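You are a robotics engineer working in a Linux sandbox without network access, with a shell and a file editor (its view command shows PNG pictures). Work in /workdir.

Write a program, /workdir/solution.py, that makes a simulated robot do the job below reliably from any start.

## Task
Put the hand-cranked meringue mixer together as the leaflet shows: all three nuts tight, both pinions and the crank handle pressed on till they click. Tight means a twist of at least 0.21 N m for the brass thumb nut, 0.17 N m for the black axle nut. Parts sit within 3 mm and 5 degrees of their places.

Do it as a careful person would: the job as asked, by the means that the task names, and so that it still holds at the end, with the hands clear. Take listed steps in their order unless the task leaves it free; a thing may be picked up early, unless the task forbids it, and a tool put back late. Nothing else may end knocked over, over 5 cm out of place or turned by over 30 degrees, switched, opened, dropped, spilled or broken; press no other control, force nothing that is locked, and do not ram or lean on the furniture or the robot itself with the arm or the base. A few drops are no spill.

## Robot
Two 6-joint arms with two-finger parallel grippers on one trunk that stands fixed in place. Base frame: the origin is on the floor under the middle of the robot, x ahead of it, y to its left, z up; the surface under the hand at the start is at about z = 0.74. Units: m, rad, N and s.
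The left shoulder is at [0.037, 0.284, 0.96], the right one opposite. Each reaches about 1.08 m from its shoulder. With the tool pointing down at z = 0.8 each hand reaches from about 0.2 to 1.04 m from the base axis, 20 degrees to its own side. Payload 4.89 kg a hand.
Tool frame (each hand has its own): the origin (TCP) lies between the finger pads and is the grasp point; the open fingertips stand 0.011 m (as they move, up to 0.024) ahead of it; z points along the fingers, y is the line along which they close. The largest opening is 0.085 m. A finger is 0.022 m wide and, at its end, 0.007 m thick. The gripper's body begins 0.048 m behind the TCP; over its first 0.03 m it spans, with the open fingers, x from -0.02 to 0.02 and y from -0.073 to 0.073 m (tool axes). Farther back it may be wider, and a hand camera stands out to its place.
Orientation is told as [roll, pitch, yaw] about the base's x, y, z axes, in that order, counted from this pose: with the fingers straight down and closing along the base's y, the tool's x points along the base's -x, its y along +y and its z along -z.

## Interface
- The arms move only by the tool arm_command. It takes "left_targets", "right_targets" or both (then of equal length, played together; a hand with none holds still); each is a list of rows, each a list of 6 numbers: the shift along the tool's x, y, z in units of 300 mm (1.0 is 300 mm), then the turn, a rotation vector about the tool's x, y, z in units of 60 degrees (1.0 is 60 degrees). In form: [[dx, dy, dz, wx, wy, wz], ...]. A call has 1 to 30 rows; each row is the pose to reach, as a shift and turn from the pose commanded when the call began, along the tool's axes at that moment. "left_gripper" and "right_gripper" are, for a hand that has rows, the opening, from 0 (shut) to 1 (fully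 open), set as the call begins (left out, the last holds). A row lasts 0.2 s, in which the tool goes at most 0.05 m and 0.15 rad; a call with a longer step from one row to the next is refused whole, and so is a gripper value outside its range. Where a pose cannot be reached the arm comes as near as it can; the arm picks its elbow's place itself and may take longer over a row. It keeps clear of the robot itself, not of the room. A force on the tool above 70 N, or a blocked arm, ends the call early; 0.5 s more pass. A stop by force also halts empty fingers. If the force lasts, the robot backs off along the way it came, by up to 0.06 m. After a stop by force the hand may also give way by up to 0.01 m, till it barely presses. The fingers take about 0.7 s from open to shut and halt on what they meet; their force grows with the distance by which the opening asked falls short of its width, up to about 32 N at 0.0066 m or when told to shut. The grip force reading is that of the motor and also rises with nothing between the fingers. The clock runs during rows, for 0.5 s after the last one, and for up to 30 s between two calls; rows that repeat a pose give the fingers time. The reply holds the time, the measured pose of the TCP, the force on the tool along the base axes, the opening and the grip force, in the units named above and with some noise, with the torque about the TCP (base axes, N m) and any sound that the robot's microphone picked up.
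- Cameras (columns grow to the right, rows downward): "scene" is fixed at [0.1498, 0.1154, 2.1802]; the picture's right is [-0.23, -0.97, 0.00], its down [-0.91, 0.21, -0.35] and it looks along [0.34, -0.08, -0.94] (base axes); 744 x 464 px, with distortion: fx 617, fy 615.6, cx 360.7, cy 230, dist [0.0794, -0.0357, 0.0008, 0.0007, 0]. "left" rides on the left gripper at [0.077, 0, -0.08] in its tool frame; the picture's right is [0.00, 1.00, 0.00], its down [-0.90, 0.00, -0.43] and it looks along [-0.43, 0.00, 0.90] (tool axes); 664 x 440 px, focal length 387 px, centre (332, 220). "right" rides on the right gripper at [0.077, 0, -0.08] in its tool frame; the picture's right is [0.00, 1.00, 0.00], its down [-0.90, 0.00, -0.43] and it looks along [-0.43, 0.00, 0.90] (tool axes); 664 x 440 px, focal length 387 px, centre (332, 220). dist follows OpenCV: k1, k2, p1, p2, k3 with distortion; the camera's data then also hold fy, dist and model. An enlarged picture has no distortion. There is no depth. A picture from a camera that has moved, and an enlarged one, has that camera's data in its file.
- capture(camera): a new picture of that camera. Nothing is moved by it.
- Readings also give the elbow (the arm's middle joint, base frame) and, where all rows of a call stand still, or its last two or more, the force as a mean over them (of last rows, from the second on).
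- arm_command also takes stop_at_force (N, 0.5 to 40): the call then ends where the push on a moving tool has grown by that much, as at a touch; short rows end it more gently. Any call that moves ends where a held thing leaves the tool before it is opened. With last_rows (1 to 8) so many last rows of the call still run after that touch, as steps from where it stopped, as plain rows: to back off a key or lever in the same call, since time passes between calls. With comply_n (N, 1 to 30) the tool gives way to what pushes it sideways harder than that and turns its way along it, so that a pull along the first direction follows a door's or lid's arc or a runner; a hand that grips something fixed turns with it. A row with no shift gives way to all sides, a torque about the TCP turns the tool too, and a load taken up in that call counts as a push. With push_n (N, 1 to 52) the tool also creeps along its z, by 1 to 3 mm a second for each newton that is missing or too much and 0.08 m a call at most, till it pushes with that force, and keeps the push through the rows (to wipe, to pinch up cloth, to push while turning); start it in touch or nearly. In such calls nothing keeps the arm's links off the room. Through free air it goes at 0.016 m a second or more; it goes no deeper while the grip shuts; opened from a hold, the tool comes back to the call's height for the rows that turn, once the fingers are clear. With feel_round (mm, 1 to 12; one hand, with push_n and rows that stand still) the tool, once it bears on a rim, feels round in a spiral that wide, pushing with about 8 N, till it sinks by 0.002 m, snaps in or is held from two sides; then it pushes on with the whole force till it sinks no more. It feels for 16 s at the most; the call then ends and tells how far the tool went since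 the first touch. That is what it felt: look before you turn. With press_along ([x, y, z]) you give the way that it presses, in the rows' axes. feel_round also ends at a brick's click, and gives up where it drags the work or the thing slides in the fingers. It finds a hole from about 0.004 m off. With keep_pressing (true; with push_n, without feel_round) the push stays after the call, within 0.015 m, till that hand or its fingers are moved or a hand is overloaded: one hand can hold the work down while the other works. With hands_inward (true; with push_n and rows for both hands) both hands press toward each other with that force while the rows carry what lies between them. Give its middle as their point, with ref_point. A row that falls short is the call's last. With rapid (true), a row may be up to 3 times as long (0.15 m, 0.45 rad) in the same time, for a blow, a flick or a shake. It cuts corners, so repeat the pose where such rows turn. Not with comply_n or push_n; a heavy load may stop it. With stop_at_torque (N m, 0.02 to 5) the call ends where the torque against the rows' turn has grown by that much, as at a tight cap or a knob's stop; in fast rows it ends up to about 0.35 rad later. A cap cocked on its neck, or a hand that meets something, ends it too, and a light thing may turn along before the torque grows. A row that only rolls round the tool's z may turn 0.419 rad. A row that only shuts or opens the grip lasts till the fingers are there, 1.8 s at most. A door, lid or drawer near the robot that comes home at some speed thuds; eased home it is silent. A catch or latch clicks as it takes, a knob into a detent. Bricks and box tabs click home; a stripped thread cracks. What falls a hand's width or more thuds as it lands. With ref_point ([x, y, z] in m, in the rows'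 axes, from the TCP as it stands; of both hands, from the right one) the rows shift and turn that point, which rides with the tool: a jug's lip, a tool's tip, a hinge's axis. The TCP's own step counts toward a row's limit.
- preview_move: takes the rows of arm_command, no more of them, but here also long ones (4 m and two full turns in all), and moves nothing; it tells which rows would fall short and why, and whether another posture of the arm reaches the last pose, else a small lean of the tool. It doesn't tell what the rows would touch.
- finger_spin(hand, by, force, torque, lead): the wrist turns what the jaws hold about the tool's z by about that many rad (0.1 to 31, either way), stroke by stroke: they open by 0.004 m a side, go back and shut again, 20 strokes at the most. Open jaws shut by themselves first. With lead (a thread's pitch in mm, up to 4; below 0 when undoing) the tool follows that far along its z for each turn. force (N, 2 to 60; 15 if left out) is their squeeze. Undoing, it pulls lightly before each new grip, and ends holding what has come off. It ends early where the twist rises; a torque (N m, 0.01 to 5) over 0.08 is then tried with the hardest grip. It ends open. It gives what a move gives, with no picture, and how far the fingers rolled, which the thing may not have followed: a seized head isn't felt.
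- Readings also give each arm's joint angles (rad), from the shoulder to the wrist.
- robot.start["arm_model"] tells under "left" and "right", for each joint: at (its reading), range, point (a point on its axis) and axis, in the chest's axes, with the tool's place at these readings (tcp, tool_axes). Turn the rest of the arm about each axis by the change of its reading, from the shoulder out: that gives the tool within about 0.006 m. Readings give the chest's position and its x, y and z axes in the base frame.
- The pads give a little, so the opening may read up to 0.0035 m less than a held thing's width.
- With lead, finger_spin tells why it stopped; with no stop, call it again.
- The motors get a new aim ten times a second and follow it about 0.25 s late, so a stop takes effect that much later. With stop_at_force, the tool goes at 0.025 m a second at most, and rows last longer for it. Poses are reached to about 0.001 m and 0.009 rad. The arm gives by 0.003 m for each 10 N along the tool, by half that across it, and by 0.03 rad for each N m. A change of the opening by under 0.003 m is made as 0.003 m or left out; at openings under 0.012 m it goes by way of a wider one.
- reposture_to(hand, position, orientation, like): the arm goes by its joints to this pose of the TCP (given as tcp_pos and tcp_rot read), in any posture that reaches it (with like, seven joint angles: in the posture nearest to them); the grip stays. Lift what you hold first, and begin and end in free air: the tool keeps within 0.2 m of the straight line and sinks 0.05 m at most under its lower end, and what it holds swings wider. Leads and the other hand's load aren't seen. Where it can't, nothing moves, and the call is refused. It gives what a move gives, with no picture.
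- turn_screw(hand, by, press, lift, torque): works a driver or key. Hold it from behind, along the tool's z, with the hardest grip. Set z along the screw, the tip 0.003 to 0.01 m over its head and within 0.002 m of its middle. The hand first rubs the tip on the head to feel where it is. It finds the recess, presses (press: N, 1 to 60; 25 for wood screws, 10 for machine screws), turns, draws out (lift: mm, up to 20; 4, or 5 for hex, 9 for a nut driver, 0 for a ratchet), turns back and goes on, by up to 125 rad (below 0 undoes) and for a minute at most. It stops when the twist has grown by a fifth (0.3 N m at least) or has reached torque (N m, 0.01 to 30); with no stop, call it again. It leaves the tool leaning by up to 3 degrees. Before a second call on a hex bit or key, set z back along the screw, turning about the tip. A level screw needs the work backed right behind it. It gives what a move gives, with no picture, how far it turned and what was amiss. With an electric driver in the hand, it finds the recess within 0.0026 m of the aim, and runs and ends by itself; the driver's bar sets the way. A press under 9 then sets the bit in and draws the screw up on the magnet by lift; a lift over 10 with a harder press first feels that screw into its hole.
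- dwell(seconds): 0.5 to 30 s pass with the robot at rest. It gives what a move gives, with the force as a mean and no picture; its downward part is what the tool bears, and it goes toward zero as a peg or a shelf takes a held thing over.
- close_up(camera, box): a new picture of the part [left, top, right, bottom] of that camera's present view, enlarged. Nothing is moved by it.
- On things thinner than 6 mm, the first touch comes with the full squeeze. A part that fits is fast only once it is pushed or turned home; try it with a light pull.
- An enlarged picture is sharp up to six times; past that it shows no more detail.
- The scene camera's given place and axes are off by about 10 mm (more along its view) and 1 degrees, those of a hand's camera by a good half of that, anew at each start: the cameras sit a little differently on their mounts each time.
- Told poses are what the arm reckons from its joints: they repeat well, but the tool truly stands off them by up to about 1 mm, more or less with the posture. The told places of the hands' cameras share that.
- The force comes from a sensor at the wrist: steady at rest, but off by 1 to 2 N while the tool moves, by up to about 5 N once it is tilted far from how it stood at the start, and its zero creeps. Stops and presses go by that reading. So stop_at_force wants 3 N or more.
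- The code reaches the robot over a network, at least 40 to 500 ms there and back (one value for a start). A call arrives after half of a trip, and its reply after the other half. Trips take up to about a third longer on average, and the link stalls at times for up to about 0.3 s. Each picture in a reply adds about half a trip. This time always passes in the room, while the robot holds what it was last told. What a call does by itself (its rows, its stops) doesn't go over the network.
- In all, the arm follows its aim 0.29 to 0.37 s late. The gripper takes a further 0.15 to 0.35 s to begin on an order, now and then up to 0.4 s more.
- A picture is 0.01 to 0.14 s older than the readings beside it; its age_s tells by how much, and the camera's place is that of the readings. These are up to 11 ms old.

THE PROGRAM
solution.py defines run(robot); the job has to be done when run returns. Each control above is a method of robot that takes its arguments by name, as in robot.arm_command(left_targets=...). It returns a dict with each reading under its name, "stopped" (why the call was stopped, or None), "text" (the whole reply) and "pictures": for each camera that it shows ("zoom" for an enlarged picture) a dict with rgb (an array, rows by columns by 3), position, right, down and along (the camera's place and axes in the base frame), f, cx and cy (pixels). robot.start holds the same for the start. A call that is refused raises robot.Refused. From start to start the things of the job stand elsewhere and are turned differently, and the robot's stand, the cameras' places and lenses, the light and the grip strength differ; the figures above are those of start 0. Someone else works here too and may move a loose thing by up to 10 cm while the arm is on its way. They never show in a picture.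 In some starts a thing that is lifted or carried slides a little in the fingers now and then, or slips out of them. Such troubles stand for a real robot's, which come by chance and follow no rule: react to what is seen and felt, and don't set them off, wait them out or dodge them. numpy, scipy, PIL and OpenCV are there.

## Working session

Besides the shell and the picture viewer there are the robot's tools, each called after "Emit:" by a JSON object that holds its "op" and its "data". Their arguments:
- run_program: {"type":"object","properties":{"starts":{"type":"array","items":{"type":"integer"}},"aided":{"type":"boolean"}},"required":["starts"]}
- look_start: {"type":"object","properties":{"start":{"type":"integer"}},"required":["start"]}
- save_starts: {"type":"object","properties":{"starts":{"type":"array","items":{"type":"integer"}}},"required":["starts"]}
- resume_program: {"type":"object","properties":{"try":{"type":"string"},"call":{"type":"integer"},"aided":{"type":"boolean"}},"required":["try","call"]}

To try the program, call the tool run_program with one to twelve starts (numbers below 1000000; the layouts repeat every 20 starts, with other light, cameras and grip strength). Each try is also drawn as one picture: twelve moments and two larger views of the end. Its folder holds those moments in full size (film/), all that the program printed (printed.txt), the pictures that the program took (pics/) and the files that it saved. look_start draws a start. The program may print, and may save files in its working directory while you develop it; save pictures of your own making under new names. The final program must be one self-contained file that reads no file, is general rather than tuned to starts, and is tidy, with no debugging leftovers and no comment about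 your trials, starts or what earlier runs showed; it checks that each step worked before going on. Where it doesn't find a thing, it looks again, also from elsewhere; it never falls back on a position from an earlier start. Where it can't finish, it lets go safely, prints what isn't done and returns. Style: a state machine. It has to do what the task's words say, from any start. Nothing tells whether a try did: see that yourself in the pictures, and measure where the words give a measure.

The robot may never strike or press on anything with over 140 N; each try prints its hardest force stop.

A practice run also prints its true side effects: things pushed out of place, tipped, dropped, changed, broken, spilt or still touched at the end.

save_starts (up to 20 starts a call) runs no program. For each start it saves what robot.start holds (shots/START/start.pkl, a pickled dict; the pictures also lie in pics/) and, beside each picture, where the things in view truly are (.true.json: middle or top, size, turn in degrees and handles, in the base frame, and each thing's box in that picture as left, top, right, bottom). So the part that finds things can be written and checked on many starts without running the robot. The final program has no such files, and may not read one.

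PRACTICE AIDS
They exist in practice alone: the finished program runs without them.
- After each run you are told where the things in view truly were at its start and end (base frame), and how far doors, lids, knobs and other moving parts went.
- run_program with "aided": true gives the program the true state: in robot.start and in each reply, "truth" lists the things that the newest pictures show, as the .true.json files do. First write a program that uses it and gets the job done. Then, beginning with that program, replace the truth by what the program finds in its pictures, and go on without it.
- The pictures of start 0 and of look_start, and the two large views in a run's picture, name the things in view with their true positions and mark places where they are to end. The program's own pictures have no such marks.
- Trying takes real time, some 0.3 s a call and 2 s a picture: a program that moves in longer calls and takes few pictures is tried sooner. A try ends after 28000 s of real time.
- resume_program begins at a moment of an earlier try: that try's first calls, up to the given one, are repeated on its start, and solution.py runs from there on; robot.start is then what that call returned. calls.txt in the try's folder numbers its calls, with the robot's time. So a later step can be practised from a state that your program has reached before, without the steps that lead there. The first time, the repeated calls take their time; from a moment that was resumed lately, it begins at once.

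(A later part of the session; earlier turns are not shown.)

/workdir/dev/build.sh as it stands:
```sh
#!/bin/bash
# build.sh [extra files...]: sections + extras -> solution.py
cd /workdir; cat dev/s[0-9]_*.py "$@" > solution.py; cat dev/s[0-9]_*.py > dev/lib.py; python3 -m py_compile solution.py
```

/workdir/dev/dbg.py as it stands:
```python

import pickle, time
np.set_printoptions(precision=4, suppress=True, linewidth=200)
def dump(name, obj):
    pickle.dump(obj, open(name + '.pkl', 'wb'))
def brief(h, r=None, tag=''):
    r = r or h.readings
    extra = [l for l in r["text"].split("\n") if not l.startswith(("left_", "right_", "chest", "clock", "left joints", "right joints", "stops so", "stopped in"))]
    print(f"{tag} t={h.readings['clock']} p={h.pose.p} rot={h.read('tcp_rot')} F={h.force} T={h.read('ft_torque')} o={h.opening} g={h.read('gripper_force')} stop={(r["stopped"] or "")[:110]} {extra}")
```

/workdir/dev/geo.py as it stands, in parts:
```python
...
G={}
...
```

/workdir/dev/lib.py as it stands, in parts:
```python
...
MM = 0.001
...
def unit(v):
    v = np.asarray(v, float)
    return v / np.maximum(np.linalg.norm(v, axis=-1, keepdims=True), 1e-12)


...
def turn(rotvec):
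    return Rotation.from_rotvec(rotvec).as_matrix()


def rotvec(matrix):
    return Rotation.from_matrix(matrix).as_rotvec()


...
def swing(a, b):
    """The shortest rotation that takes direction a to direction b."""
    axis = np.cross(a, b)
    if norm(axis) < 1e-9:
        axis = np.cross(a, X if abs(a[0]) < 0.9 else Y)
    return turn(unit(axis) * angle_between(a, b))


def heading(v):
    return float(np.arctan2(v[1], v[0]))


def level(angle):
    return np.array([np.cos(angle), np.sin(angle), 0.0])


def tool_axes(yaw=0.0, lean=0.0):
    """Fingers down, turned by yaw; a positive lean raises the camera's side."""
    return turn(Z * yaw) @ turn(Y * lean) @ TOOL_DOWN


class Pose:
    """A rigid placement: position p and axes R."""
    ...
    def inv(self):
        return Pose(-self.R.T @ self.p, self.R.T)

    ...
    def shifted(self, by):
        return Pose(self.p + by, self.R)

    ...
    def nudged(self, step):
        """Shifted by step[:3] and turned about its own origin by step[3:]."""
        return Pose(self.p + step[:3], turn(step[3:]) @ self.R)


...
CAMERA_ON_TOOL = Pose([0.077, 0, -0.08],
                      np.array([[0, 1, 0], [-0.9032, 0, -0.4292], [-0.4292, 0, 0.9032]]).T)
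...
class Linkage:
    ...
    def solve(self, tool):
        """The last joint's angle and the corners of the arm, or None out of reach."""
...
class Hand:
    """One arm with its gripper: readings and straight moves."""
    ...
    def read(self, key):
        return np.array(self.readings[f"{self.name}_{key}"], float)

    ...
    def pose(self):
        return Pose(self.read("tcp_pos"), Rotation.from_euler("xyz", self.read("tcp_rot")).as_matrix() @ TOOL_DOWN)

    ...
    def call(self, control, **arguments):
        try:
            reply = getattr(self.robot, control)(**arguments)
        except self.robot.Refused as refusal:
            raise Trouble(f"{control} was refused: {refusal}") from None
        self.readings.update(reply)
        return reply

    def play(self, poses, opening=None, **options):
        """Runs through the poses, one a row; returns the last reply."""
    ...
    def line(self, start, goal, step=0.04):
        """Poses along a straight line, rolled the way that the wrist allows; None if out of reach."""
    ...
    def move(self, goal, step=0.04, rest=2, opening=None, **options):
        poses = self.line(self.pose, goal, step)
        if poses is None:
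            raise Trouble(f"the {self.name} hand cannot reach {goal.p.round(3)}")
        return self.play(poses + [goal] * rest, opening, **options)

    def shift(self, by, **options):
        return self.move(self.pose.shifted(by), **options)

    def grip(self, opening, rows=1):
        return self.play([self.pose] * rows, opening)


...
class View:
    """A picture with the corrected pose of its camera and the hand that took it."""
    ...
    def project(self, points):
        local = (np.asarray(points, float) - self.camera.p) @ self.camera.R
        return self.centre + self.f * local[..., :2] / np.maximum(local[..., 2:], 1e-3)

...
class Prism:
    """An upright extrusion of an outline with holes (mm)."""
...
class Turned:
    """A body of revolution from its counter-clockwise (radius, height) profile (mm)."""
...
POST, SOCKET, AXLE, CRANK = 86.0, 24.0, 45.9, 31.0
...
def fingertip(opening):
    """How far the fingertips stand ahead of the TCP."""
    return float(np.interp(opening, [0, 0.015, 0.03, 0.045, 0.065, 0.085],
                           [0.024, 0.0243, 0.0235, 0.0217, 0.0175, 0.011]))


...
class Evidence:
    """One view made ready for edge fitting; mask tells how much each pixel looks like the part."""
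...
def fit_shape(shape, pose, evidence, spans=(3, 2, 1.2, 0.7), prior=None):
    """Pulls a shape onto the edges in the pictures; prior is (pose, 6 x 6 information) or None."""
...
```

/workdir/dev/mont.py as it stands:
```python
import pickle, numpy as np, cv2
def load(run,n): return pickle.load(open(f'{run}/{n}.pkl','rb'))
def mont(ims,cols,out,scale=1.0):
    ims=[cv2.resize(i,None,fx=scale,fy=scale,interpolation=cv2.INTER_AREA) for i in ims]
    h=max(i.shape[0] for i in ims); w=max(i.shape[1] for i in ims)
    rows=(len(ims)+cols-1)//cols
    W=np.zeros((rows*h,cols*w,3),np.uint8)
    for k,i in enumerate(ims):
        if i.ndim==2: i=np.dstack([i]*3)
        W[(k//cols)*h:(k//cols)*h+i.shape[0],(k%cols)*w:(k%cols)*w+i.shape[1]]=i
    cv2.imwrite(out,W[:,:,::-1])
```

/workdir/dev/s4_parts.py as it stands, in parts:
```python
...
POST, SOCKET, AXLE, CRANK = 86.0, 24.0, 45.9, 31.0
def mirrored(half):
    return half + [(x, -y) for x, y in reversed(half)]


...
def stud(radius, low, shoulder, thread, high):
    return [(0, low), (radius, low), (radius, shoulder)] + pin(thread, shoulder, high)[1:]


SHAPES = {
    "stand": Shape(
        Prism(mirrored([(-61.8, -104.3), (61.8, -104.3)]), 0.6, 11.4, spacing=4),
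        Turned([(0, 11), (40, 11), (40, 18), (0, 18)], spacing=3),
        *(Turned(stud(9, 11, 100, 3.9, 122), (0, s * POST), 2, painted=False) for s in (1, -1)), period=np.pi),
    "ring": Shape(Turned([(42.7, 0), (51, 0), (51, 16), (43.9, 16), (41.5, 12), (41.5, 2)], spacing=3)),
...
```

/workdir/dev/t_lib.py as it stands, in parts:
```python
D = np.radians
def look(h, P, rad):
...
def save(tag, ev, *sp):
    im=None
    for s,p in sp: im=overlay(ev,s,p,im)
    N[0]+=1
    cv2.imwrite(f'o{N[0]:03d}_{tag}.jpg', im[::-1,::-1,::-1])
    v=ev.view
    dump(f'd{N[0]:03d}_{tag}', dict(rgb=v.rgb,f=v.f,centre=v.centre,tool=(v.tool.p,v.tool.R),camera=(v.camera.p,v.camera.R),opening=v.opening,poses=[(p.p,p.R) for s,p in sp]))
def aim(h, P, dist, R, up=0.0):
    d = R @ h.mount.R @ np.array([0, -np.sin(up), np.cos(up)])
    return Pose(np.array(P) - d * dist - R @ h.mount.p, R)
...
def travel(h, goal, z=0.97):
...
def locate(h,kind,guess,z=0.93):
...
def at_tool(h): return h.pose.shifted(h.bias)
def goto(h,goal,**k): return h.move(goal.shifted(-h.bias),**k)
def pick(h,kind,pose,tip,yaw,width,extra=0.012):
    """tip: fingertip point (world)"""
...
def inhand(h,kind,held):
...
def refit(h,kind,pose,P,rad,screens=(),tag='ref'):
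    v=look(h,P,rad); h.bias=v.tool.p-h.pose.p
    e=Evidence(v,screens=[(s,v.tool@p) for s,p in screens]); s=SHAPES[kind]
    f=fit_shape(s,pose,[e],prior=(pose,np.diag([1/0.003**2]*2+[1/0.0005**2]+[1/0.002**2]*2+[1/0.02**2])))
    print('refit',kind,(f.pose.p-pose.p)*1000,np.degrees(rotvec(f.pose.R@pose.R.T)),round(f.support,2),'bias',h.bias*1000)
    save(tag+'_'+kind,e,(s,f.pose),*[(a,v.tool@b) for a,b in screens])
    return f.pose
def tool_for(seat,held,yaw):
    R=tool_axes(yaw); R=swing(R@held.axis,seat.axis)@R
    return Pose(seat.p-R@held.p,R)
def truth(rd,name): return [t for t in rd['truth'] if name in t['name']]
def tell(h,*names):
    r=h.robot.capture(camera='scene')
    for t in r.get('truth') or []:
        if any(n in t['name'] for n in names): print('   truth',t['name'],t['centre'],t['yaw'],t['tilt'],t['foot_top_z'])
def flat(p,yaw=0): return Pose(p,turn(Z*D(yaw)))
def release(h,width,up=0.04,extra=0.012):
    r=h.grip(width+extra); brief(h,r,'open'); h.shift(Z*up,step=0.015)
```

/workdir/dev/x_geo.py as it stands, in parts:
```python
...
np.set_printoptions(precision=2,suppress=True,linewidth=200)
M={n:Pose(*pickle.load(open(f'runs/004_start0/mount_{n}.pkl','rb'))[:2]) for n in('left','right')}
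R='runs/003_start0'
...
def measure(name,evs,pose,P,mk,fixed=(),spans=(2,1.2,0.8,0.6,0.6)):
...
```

```bash
cd /workdir
python3 - <<'EOF'
import sys,glob; sys.path.insert(0,'dev')
from x_geo import *
def ldv(f):
    d=pickle.load(open(f,'rb')); v=View.__new__(View); v.rgb=d['rgb']; v.f=d['f']; v.centre=d['centre']; v.tool=Pose(*d['tool']); v.camera=Pose(*d['camera']); v.opening=d['opening']; v.size=np.array(v.rgb.shape[1::-1]); return v,[Pose(*p) for p in d['poses']]
P,mk=G['stand']; P={**P,'H':15,'Hb':22,'zp':102}
evs=[Evidence(View(load(R,n)[0],M['right'],0.085)) for n in ['stand0','stand1','post0','post1']]
measure('stand',evs,Pose([.6104,.0217,.7395],turn(Z*0.05)),dict(P),mk)
fs=sorted(glob.glob('runs/005_start19/d*loc_stand.pkl')); evs=[Evidence(ldv(f)[0]) for f in fs]
measure('stand',evs,Pose([.6112,.0283,.740],turn(Z*-0.043)),dict(P),mk)
EOF
grep -n . runs/005_start19/calls.txt | awk '$2>158 && $2<178' | tr '\n' ';'
python3 - <<'EOF'
import pickle
s=pickle.load(open('/workdir/shots/19/start.pkl','rb'))
open('/workdir/dev/t_res19.py','w').write("AM=%r\n"%s['arm_model']+'''
def resume(robot):
    rd=dict(robot.start)
    print(list(rd))
    if 'arm_model' not in rd: robot.start['arm_model']=AM
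    if 'left_tcp_pos' not in rd: rd.update(robot.dwell(seconds=0.5))
    L,R = (Hand(robot, n, rd) for n in ('left', 'right'))
    R.mount=CAMERA_ON_TOOL.nudged(np.array([-0.001,0.0079,0.001,-0.014,-0.0055,0.0114]))
    L.mount=CAMERA_ON_TOOL.nudged(np.array([0.0059,0.0038,-0.0075,-0.0032,0.0011,0.0029]))
    L.bias=R.bias=np.zeros(3)
    return L,R
''')
EOF
cat >> dev/dbg.py <<'EOF'
_LOG = []
def print(*a):
    if not _LOG: _LOG.append(open('log.txt', 'w'))
    _LOG[0].write(' '.join(str(x) for x in a) + '\n'); _LOG[0].flush()
EOF
```

```text
stand {'L': 103.82, 'W': 61.81, 'H': 14.86, 'Rb': 39.69, 'Hb': 22.36, 'd': 85.62, 'rp': 8.94, 'zp': 102.01, 'rs': 3.89, 'zs': 121.87} [610.14  21.46 739.12] [ 0. -0.  1.] 2.9 0.89
stand {'L': 105.05, 'W': 63.45, 'H': 12.32, 'Rb': 39.8, 'Hb': 22.9, 'd': 85.96, 'rp': 8.99, 'zp': 102.66, 'rs': 3.99, 'zs': 121.95} [611.02  28.33 740.45] [-0.  0.  1.] -2.4 0.88
83:83 158.4 s arm_command;84:84 160.6 s arm_command;85:85 165.1 s arm_command;86:86 165.4 s capture;87:87 169.9 s arm_command;88:88 170.2 s close_up;89:89 172.3 s arm_command;90:90 172.6 s close_up;91:91 175.9 s arm_command;92:92 176.2 s close_up;
```

```bash
cd /workdir; python3 - <<'EOF'
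import sys,glob; sys.path.insert(0,'dev')
from x_geo import *
ims=[]
for k in range(4):
    pic,p,Rm,o,own=load('runs/004_start0',f'grip{k}')
    v=View(pic,M['left'],0.085); T=Pose(p,Rm)
    S=3.2
    a,b=np.meshgrid(np.arange(-80*S if k else -70*S,(80 if k else 120)*S)/S,np.arange(-150*S,35*S)/S)
    P=np.stack([a,0*a,b] if k==0 else [0*a,a,b],-1)*MM
    im=cv2.remap(np.clip((v.rgb/255.)**0.55*300,0,255).astype(np.uint8),v.project(T(P)).astype(np.float32),None,cv2.INTER_CUBIC)
    for u in range(-80,121,20):
        x=int((u-a[0,0])*S); cv2.line(im,(x,0),(x,im.shape[0]),(0,160,255),1); cv2.putText(im,str(u),(x+2,im.shape[0]-4),0,0.4,(255,0,0))
    for u in range(-140,31,20):
        y=int((u+150)*S); cv2.line(im,(0,y),(im.shape[1],y),(0,160,255),1); cv2.putText(im,str(u),(2,y-2),0,0.4,(255,0,0))
    ims.append(im)
cv2.imwrite('v/a.png',np.hstack(ims)[:,:,::-1])
EOF
```

```text
(no output)
```

View /workdir/v/a.png

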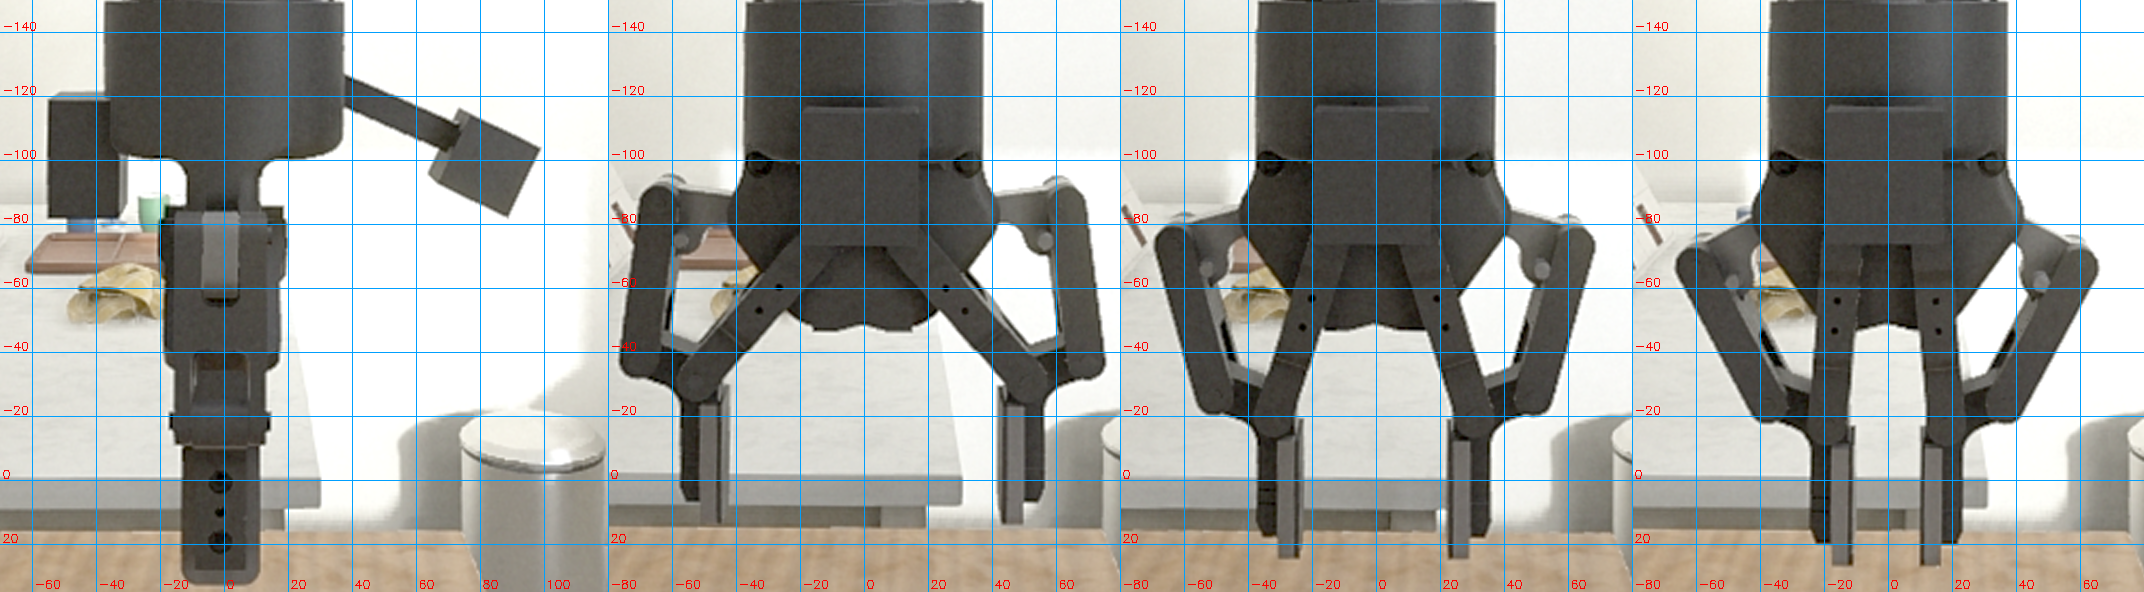

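```bash
cd /workdir
python3 - <<'EOF'
s=open('dev/s4_parts.py').read()
s=s.replace("Prism(mirrored([(-61.8, -104.3), (61.8, -104.3)]), 0.6, 11.4, spacing=4)","Prism(mirrored([(-62, -104.4), (62, -104.4)]), 1.2, 14.8, spacing=4)")
s=s.replace("Turned([(0, 11), (40, 11), (40, 18), (0, 18)], spacing=3)","Turned([(0, 14), (39.8, 14), (39.8, 22), (0, 22)], spacing=3)").replace("stud(9, 11, 100, 3.9, 122)","stud(9, 14, 102, 3.9, 122)")
open('dev/s4_parts.py','w').write(s)
EOF
cat > dev/t_m2.py <<'EOF'
def prior_free(): return np.diag([1/0.003**2]*3+[1/0.03**2]*3)
def refit2(h,kind,pose,P,rad,screens=(),tag='ref'):
    v=look(h,P,rad); h.bias=v.tool.p-h.pose.p
    e=Evidence(v,screens=[(s,v.tool@p) for s,p in screens]); s=SHAPES[kind]
    f=fit_shape(s,pose,[e],prior=(pose,prior_free()))
    print('refit',kind,(f.pose.p-pose.p)*1000,np.degrees(rotvec(f.pose.R@pose.R.T)),round(f.support,2))
    save(tag+'_'+kind,e,(s,f.pose),*[(a,v.tool@b) for a,b in screens])
    return f.pose
def run(robot):
    t0=time.time()
    L,R=resume(robot)
    stand=flat([.6108,.028,.740],-2.4)
    bridge=locate(R,'bridge',Pose([0.6105,0.0268,0.8428],swing(Z,unit([0.0773,0,1]))@stand.R),0.99)
    for s,P,yaw in ((-1,[.701,-.164,.749],0),(1,[.565,-.215,.749],-np.pi/2)):
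        p=locate(R,'thumb nut',flat(P))
        held=pick(R,'thumb nut',p,p.p+Z*0.003,yaw,0.029)
        top=stand@Pose([0,s*POST*MM,0.122])
        travel(R,tool_for(top,held,0).shifted(Z*0.012),0.95)
        held=inhand(R,'thumb nut',held)
        stand=refit(R,'stand',stand,top.p-Z*0.02,0.035,[(SHAPES['thumb nut'],held),(SHAPES['bridge'],at_tool(R).inv@bridge)])
        top=stand@Pose([0,s*POST*MM,0.122]); g=tool_for(top,held,0)
        goto(R,g.shifted(Z*0.003),step=0.004); print('err',at_tool(R).p-g.p,rotvec(R.pose.R@g.R.T))
        r=goto(R,g.shifted(-Z*0.008),step=0.002,stop_at_force=4); brief(R,r,'touch'); print('short',at_tool(R).p-g.p)
        for k in range(6):
            r=R.call('finger_spin',hand='right',by=25,force=15,torque=0.28,lead=1.25); brief(R,r,'spin'); print('short',at_tool(R).p-g.p,time.time()-t0)
            v=look(R,top.p,0.03); save('spun',Evidence(v),(SHAPES['bridge'],bridge))
            if r['stopped']: break
        R.shift(Z*0.05); R.move(Pose([0.55,-0.2,0.97],tool_axes())); tell(R,'thumb','stand','bridge')
EOF
dev/build.sh dev/dbg.py dev/t_lib.py dev/t_res19.py dev/t_m2.py
```

```text
(no output)
```

Emit:
{"op": "resume_program", "data": {"try": "runs/005_start19", "call": 85, "aided": true}}

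```text
start 19: the program ran to its end; ended at 582 s after 54 calls; force stops 0; side effects: none; picture: runs/006_start19/film.png
truly, at the start (base frame, m): beater stand middle [0.611, 0.028, 0.801], turned -92.0 degrees; bowl ring middle [0.594, 0.217, 0.757], turned 173.0 degrees; copper bowl middle [0.521, 0.418, 0.787], turned 115.0 degrees; bridge middle [0.73, 0.296, 0.786], turned -93.0 degrees; balloon beater middle [0.765, -0.16, 0.798], turned 90.0 degrees; balloon beater middle [0.57, -0.275, 0.798], turned 124.0 degrees; spacer middle [0.752, -0.088, 0.746], turned 175.0 degrees; big gear middle [0.616, -0.367, 0.763], turned 2.0 degrees; washer middle [0.695, -0.215, 0.759], turned 90.0 degrees; brass thumb nut middle [0.701, -0.164, 0.756], turned -178.0 degrees; pinion middle [0.618, -0.115, 0.755], turned 9.0 degrees; brass thumb nut middle [0.565, -0.215, 0.756], turned 90.0 degrees; pinion middle [0.675, -0.253, 0.755], turned 78.0 degrees; black axle nut middle [0.813, -0.365, 0.757], turned 134.0 degrees; crank handle middle [0.716, -0.34, 0.759], turned 66.0 degrees; drying board middle [0.649, 0.299, 0.749], turned -93.0 degrees
truly, at the end (base frame, m): beater stand middle [0.611, 0.028, 0.801], turned -92.0 degrees; bowl ring middle [0.61, 0.028, 0.764], turned -98.0 degrees; copper bowl middle [0.61, 0.028, 0.8], turned -153.0 degrees; bridge middle [0.627, 0.027, 0.87], turned -92.0 degrees; balloon beater middle [0.765, -0.16, 0.798], turned 90.0 degrees; balloon beater middle [0.57, -0.275, 0.798], turned 124.0 degrees; spacer middle [0.752, -0.088, 0.746], turned 175.0 degrees; big gear middle [0.616, -0.367, 0.763], turned 2.0 degrees; washer middle [0.695, -0.215, 0.759], turned 90.0 degrees; brass thumb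 nut middle [0.607, -0.058, 0.857], turned 165.0 degrees; pinion middle [0.618, -0.115, 0.755], turned 9.0 degrees; brass thumb nut middle [0.614, 0.114, 0.857], turned 164.0 degrees; pinion middle [0.675, -0.253, 0.755], turned 78.0 degrees; black axle nut middle [0.813, -0.365, 0.757], turned 134.0 degrees; crank handle middle [0.715, -0.34, 0.759], turned 127.0 degrees; drying board middle [0.67, -0.25, 0.761], turned -90.0 degrees
```

```bash
cd /workdir; cat $(ls -d runs/* | tail -1)/log.txt | cut -c1-520
```

```text
['stopped', 'text', 'clock', 'left_tcp_pos', 'left_tcp_rot', 'left_contact_force', 'left_mean force', 'left_ft_torque', 'left_opening', 'left_gripper_force', 'left_joint angles', 'left_elbow', 'right_tcp_pos', 'right_tcp_rot', 'right_contact_force', 'right_mean force', 'right_ft_torque', 'right_opening', 'right_gripper_force', 'right_joint angles', 'right_elbow', "left joints allow a turn about the tool's z of", 'chest position', 'chest axes', 'truth', 'pictures', 'arm_model']
locate bridge [0.6107 0.0268 0.8427] [ 0.0774 -0.0021  0.997 ] -2.5 0.87 bias [ 0.0002 -0.0006 -0.0003]
locate thumb nut [ 0.7008 -0.1646  0.7492] [-0.0066  0.0033  1.    ] 1.7 0.86 bias [-0.     -0.0006 -0.0001]
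down t=186.1 p=[ 0.7007 -0.1645  0.7759] rot=[0.    0.    0.002] F=[-0.2 -0.2  0.8] T=[ 0.01 -0.02  0.01] o=0.0417 g=0.2 stop= []
shut t=188.2 p=[ 0.7008 -0.1646  0.776 ] rot=[0. 0. 0.] F=[ 0.5 -0.2  0.8] T=[-0.01  0.03  0.02] o=0.0287 g=35.4 stop= []
lift t=190.6 p=[ 0.7007 -0.1647  0.8056] rot=[0. 0. 0.] F=[-0.2  0.1 -0.4] T=[-0.04 -0.04 -0.01] o=0.0287 g=35.9 stop= []
inhand thumb nut [-0.0326  0.5245 26.6381] -> [ 0.4348  0.1611 26.4294] axis [ 0.0009  0.0029 -1.    ] 0.91
inhand thumb nut [ 0.4348  0.1611 26.4294] -> [ 0.538   0.1428 26.2835] axis [ 0.0009  0.0049 -1.    ] 0.92
refit stand [ 0.3544 -0.8045 -0.0121] [-0.0044 -0.002  -0.0884] 0.75 bias [ 0.2327 -0.4828  0.1408]
err [0.0011 0.0002 0.0026] [-0.0019  0.0021  0.    ]
touch t=199.7 p=[ 0.6072 -0.0583  0.8846] rot=[0.002 0.003 0.   ] F=[-0.2  0.1  0.4] T=[-0.04  0.04  0.01] o=0.0287 g=36.0 stop=stopped in row 6 (right hand): the force on the tool changed by as much as was asked; the commanded pose now l []
short [-0.0005  0.0002 -0.0035]
spin t=265.8 p=[ 0.6068 -0.0583  0.8824] rot=[ 0.014  0.004 -2.265] F=[0.5 0.1 0.2] T=[-0.02  0.07  0.  ] o=0.044 g=0.0 stop= ['fingers rolled: 17.977', 'strokes: 7']
short [-0.0009  0.0002 -0.0057] 134.04724788665771
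spin t=331.2 p=[ 0.6075 -0.058   0.88  ] rot=[-0.006  0.005 -2.269] F=[0.5 0.2 0.5] T=[-0.05  0.06  0.  ] o=0.044 g=0.1 stop= ['fingers rolled: 15.708', 'strokes: 6']
short [-0.0002  0.0005 -0.0081] 226.77248549461365
spin t=369.1 p=[ 0.6074 -0.0582  0.8805] rot=[0.002 0.    0.138] F=[ 0.5 -0.1  0.1] T=[0.   0.07 0.  ] o=0.0432 g=0.0 stop=the twist at the wrist rose to the torque asked for ['fingers rolled: 4.52', 'strokes: 4', 'stopped: the twist at the wrist rose to the torque asked for']
short [-0.0003  0.0003 -0.0076] 282.98692440986633
   truth beater stand [0.611, 0.028, 0.801] -92.0 0 [0.74, 0.862]
   truth bridge [0.627, 0.027, 0.87] -92.0 0 [0.842, 0.898]
   truth brass thumb nut [0.607, -0.058, 0.857] 165.0 0 [0.85, 0.864]
   truth brass thumb nut [0.565, -0.215, 0.756] 90.0 0 [0.749, 0.763]
locate thumb nut [ 0.5647 -0.2155  0.7495] [-0.0054 -0.0033  1.    ] 0.0 0.84 bias [-0.0003 -0.0006 -0.0002]
down t=388.9 p=[ 0.5648 -0.2148  0.7763] rot=[ 0.002 -0.002 -1.578] F=[0.2 0.2 0.8] T=[-0.04  0.03  0.02] o=0.0399 g=0.1 stop= []
shut t=390.7 p=[ 0.5649 -0.2148  0.7765] rot=[ 0.007  0.005 -1.578] F=[0.5 0.5 0.7] T=[-0.04  0.03  0.01] o=0.0287 g=36.0 stop= []
lift t=393.0 p=[ 0.5648 -0.2145  0.8065] rot=[ 0.007  0.005 -1.578] F=[ 0.7  0.2 -0.5] T=[-0.05  0.1  -0.03] o=0.0287 g=35.8 stop= []
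inhand thumb nut [-0.244  -0.1394 26.8093] -> [ 0.0888  0.1174 26.8908] axis [ 0.007   0.0098 -0.9999] 0.92
inhand thumb nut [ 0.0888  0.1174 26.8908] -> [ 0.1615  0.1178 26.775 ] axis [ 0.0081  0.0106 -0.9999] 0.9
refit stand [0.3441 0.1454 0.0166] [ 0.0041 -0.0017  0.3076] 0.75 bias [ 0.0548 -0.5405 -0.3244]
err [ 0.0001 -0.0003  0.0025] [0.0013 0.006  0.0069]
touch t=403.9 p=[0.6145 0.1136 0.8849] rot=[ 0.005  0.009 -0.002] F=[0.2 0.2 1. ] T=[-0.07  0.06  0.02] o=0.0287 g=35.6 stop=stopped in row 6 (right hand): the force on the tool changed by as much as was asked; the commanded pose now l []
short [-0.0006  0.0002 -0.0042]
spin t=471.3 p=[0.6142 0.1133 0.882 ] rot=[ 0.002  0.007 -2.092] F=[0.1 0.1 0.3] T=[-0.03  0.   -0.01] o=0.044 g=0.1 stop= ['fingers rolled: 17.802', 'strokes: 7']
short [-0.0009 -0.0001 -0.0071] 421.45088601112366
spin t=537.8 p=[0.6141 0.1131 0.8796] rot=[-0.004  0.009 -2.094] F=[0.5 0.  0. ] T=[-0.03  0.08 -0.01] o=0.044 g=0.1 stop= ['fingers rolled: 15.708', 'strokes: 6']
short [-0.001  -0.0003 -0.0095] 510.6176550388336
spin t=575.6 p=[0.6148 0.1137 0.8792] rot=[ 0.    -0.011  0.101] F=[0.1 0.2 0. ] T=[-0.04  0.02 -0.01] o=0.0432 g=0.2 stop=the twist at the wrist rose to the torque asked for ['fingers rolled: 4.643', 'strokes: 4', 'stopped: the twist at the wrist rose to the torque asked for']
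short [-0.0003  0.0003 -0.0099] 568.4868447780609
   truth beater stand [0.611, 0.028, 0.801] -92.0 0 [0.74, 0.862]
   truth bridge [0.627, 0.027, 0.87] -92.0 0 [0.842, 0.898]
   truth brass thumb nut [0.607, -0.058, 0.857] 165.0 0 [0.85, 0.864]
   truth brass thumb nut [0.614, 0.114, 0.857] 164.0 0 [0.85, 0.864]
```

```bash
cd /workdir
tail -3 runs/006_start19/calls.txt; head -3 runs/006_start19/calls.txt
python3 - <<'EOF'
s=open('dev/t_m2.py').read()
head=s[:s.index('def run(robot)')]
open('dev/t_m3.py','w').write(head+'''
def hover(R,kind,held,top,yaw=0,z=0.97,up=0.012):
    travel(R,tool_for(top,held,yaw).shifted(Z*up),z)
    return inhand(R,kind,held)
def lower(R,g,depth,force=4,step=0.002):
    goto(R,g.shifted(Z*0.003),step=0.004); print('err',at_tool(R).p-g.p,rotvec(R.pose.R@g.R.T))
    r=goto(R,g.shifted(-Z*depth),step=step,stop_at_force=force); brief(R,r,'touch'); print('short',at_tool(R).p-g.p)
def run(robot):
    t0=time.time()
    L,R=resume(robot)
    bridge=locate(R,'bridge',flat([0.6105,0.0275,0.842],-2.4),0.99)
    at=lambda x,y,z: bridge@Pose(np.array([x,y,z])*MM)
    for s,P in ((1,[.57,-.275,.749]),(-1,[.765,-.16,.749])):
        p=locate(R,'beater',flat(P),0.99)
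        held=pick(R,'beater',p,p([0,0,0.0865]),0,0.008)
        R.shift(Z*0.06)
        held=hover(R,'beater',held,at(0,s*SOCKET,8),0,1.03)
        g=tool_for(at(0,s*SOCKET,8),held,0)
        lower(R,g,0.071,4,0.005)
        goto(R,g.shifted(-Z*0.080),step=0.002,stop_at_force=4); brief(R,None,'touch2'); print('short',at_tool(R).p-g.p)
        release(R,0.008); R.move(Pose([0.55,-0.2,0.97],tool_axes())); tell(R,'beater')
    for s,P in ((1,[.618,-.115,.749]),(-1,[.675,-.253,.749])):
        b=locate(R,'beater',at(0,s*SOCKET,8-75.5),0.97)
        p=locate(R,'pinion',flat(P),0.95)
        held=pick(R,'pinion',p,p.p+Z*0.002,0 if s<0 else np.pi/2,0.025)
        top=Pose(b([0,0,0.098]))
        held=hover(R,'pinion',held,top,0,0.95)
        b=refit2(R,'beater',b,b([0,0,0.088]),0.03,[(SHAPES['pinion'],held)])
        g=tool_for(Pose(b([0,0,0.098])),held,0)
        lower(R,g,0.015)
        for f in (10,20,30,45):
            r=R.play([R.pose]*8,push_n=f); brief(R,r,'push%d'%f); print('short',at_tool(R).p-g.p)
            if 'click' in r['text']: break
        held=inhand(R,'pinion',held)
        release(R,0.025); R.move(Pose([0.55,-0.2,0.97],tool_axes())); tell(R,'pinion','beater')
    print(time.time()-t0)
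    for kind,P,yaw0,tipz,w,pyaw,topz,depth in (('spacer',[.752,-.088,.740],0,0.002,0.021,0,56,0.050),('gear',[.616,-.367,.749],92,0.010,0.024,np.pi/2,56,0.037),('washer',[.695,-.215,.758],0,-0.0005,0.022,0,56,0.013),('cap nut',[.813,-.365,.749],0,0.0035,0.025,0,56,0.008)):
        p=locate(R,kind,flat(P,yaw0),0.95)
        held=pick(R,kind,p,p.p+Z*tipz,pyaw,w)
        held=hover(R,kind,held,at(AXLE,0,topz),0,0.97)
        bridge=refit2(R,'bridge',bridge,at(AXLE,0,30).p,0.045,[(SHAPES[kind],held)])
        g=tool_for(at(AXLE,0,topz),held,0)
        lower(R,g,depth,4,0.003)
        if kind=='cap nut': break
        release(R,w,0.05,0.008); R.move(Pose([0.55,-0.2,0.99],tool_axes())); tell(R,kind)
    print(time.time()-t0)
    for k in range(6):
        r=R.call('finger_spin',hand='right',by=31,force=15,torque=0.24,lead=1.0); brief(R,r,'spin'); print('short',at_tool(R).p-g.p,time.time()-t0)
        if r['stopped']: break
    R.shift(Z*0.05); R.move(Pose([0.55,-0.2,0.99],tool_axes())); tell(R,'black','gear','washer','stand')
    gear=locate(R,'gear',at(AXLE,0,21),0.99)
    t=truth(R.readings,'handle'); 
    c=np.array([.715,-.340,.759]); s=SHAPES['handle']; evs=[]
    for dx in (0.06,-0.06):
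        travel(R,Pose([c[0]+dx,c[1],0.93],tool_axes()),0.93); evs.append(Evidence(look(R,c,0.04)))
    f=max((fit_shape(s,Pose(c-a*0.028,swing(Z,a)),evs,(6,4,3,2,1.2,0.7)) for a in (unit(level(D(k))+Z*0.1) for k in range(0,360,15))),key=lambda f:f.support)
    p=f.pose; print('handle',p.p,p.axis,f.support); save('handle',evs[0],(s,p))
    yaw=heading(-p.axis); lean=-D(14)
    Rg=tool_axes(yaw,lean); cen=p([0,0,0.045]); cen[2]=0.749+0.0045
    g=Pose(cen-Rg[:,2]*fingertip(0.022),Rg)
    R.grip(0.036); travel(R,g.shifted(Z*0.04),0.93); goto(R,g,step=0.005,stop_at_force=5); brief(R,None,'down'); r=R.grip(0); brief(R,r,'shut')
    held=at_tool(R).inv@p; R.shift(Z*0.04); held=inhand(R,'handle',held)
    for yw in (-70,-60,-110):
        Rt=tool_axes(D(yw),D(70)); Rt=swing(Rt@held.axis,Z)@Rt
        g=Pose(np.array([0.40,-0.15,0.74])-Rt@held.p,Rt)
        if R.linkage.solve(g): break
    R.move(Pose([0.42,-0.25,0.93],tool_axes(D(yw)))); R.move(g.shifted(Z*0.1)); held=inhand(R,'handle',held)
    Rt=swing(Rt@held.axis,Z)@Rt; g=Pose(np.array([0.40,-0.15,0.74])-Rt@held.p,Rt)
    goto(R,g.shifted(Z*0.01)); r=goto(R,g.shifted(-Z*0.004),step=0.002,stop_at_force=4); brief(R,r,'stand'); print('short',at_tool(R).p-g.p)
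    r=R.grip(0.04); R.shift(-R.pose.axis*0.04,step=0.01); R.shift(Z*0.1); tell(R,'handle')
    R.move(Pose([0.42,-0.2,0.93],tool_axes()))
    p=locate(R,'handle',flat([0.40,-0.15,0.74]))
    held=pick(R,'handle',p,p([0,0,0.036]),0,0.0225)
    top=Pose(gear([CRANK*MM,0,0.028]))
    held=hover(R,'handle',held,top,0,0.99,0.03)
    gear=refit2(R,'gear',gear,gear([0.01,0,0.015]),0.045,[(SHAPES['handle'],held)])
    g=tool_for(Pose(gear([CRANK*MM,0,0.028])),held,0)
    lower(R,g,0.022)
    for f in (10,20,30,45):
        r=R.play([R.pose]*8,push_n=f); brief(R,r,'push%d'%f); print('short',at_tool(R).p-g.p)
        if 'click' in r['text']: break
    release(R,0.0225); R.move(Pose([0.55,-0.2,0.99],tool_axes())); tell(R,'handle','gear','stand')
    R.move(aim(R,bridge.p,0.26,tool_axes(0,-0.6))); save('final',Evidence(look(R,bridge.p,0.08)),(SHAPES['bridge'],bridge))
    print(time.time()-t0)
''')
EOF
dev/build.sh dev/dbg.py dev/t_lib.py dev/t_res19.py dev/t_m3.py
```

```text
137 577.9 s arm_command
138 581.0 s arm_command
139 581.3 s capture
1 3.0 s arm_command
2 5.8 s arm_command
3 6.1 s capture
```

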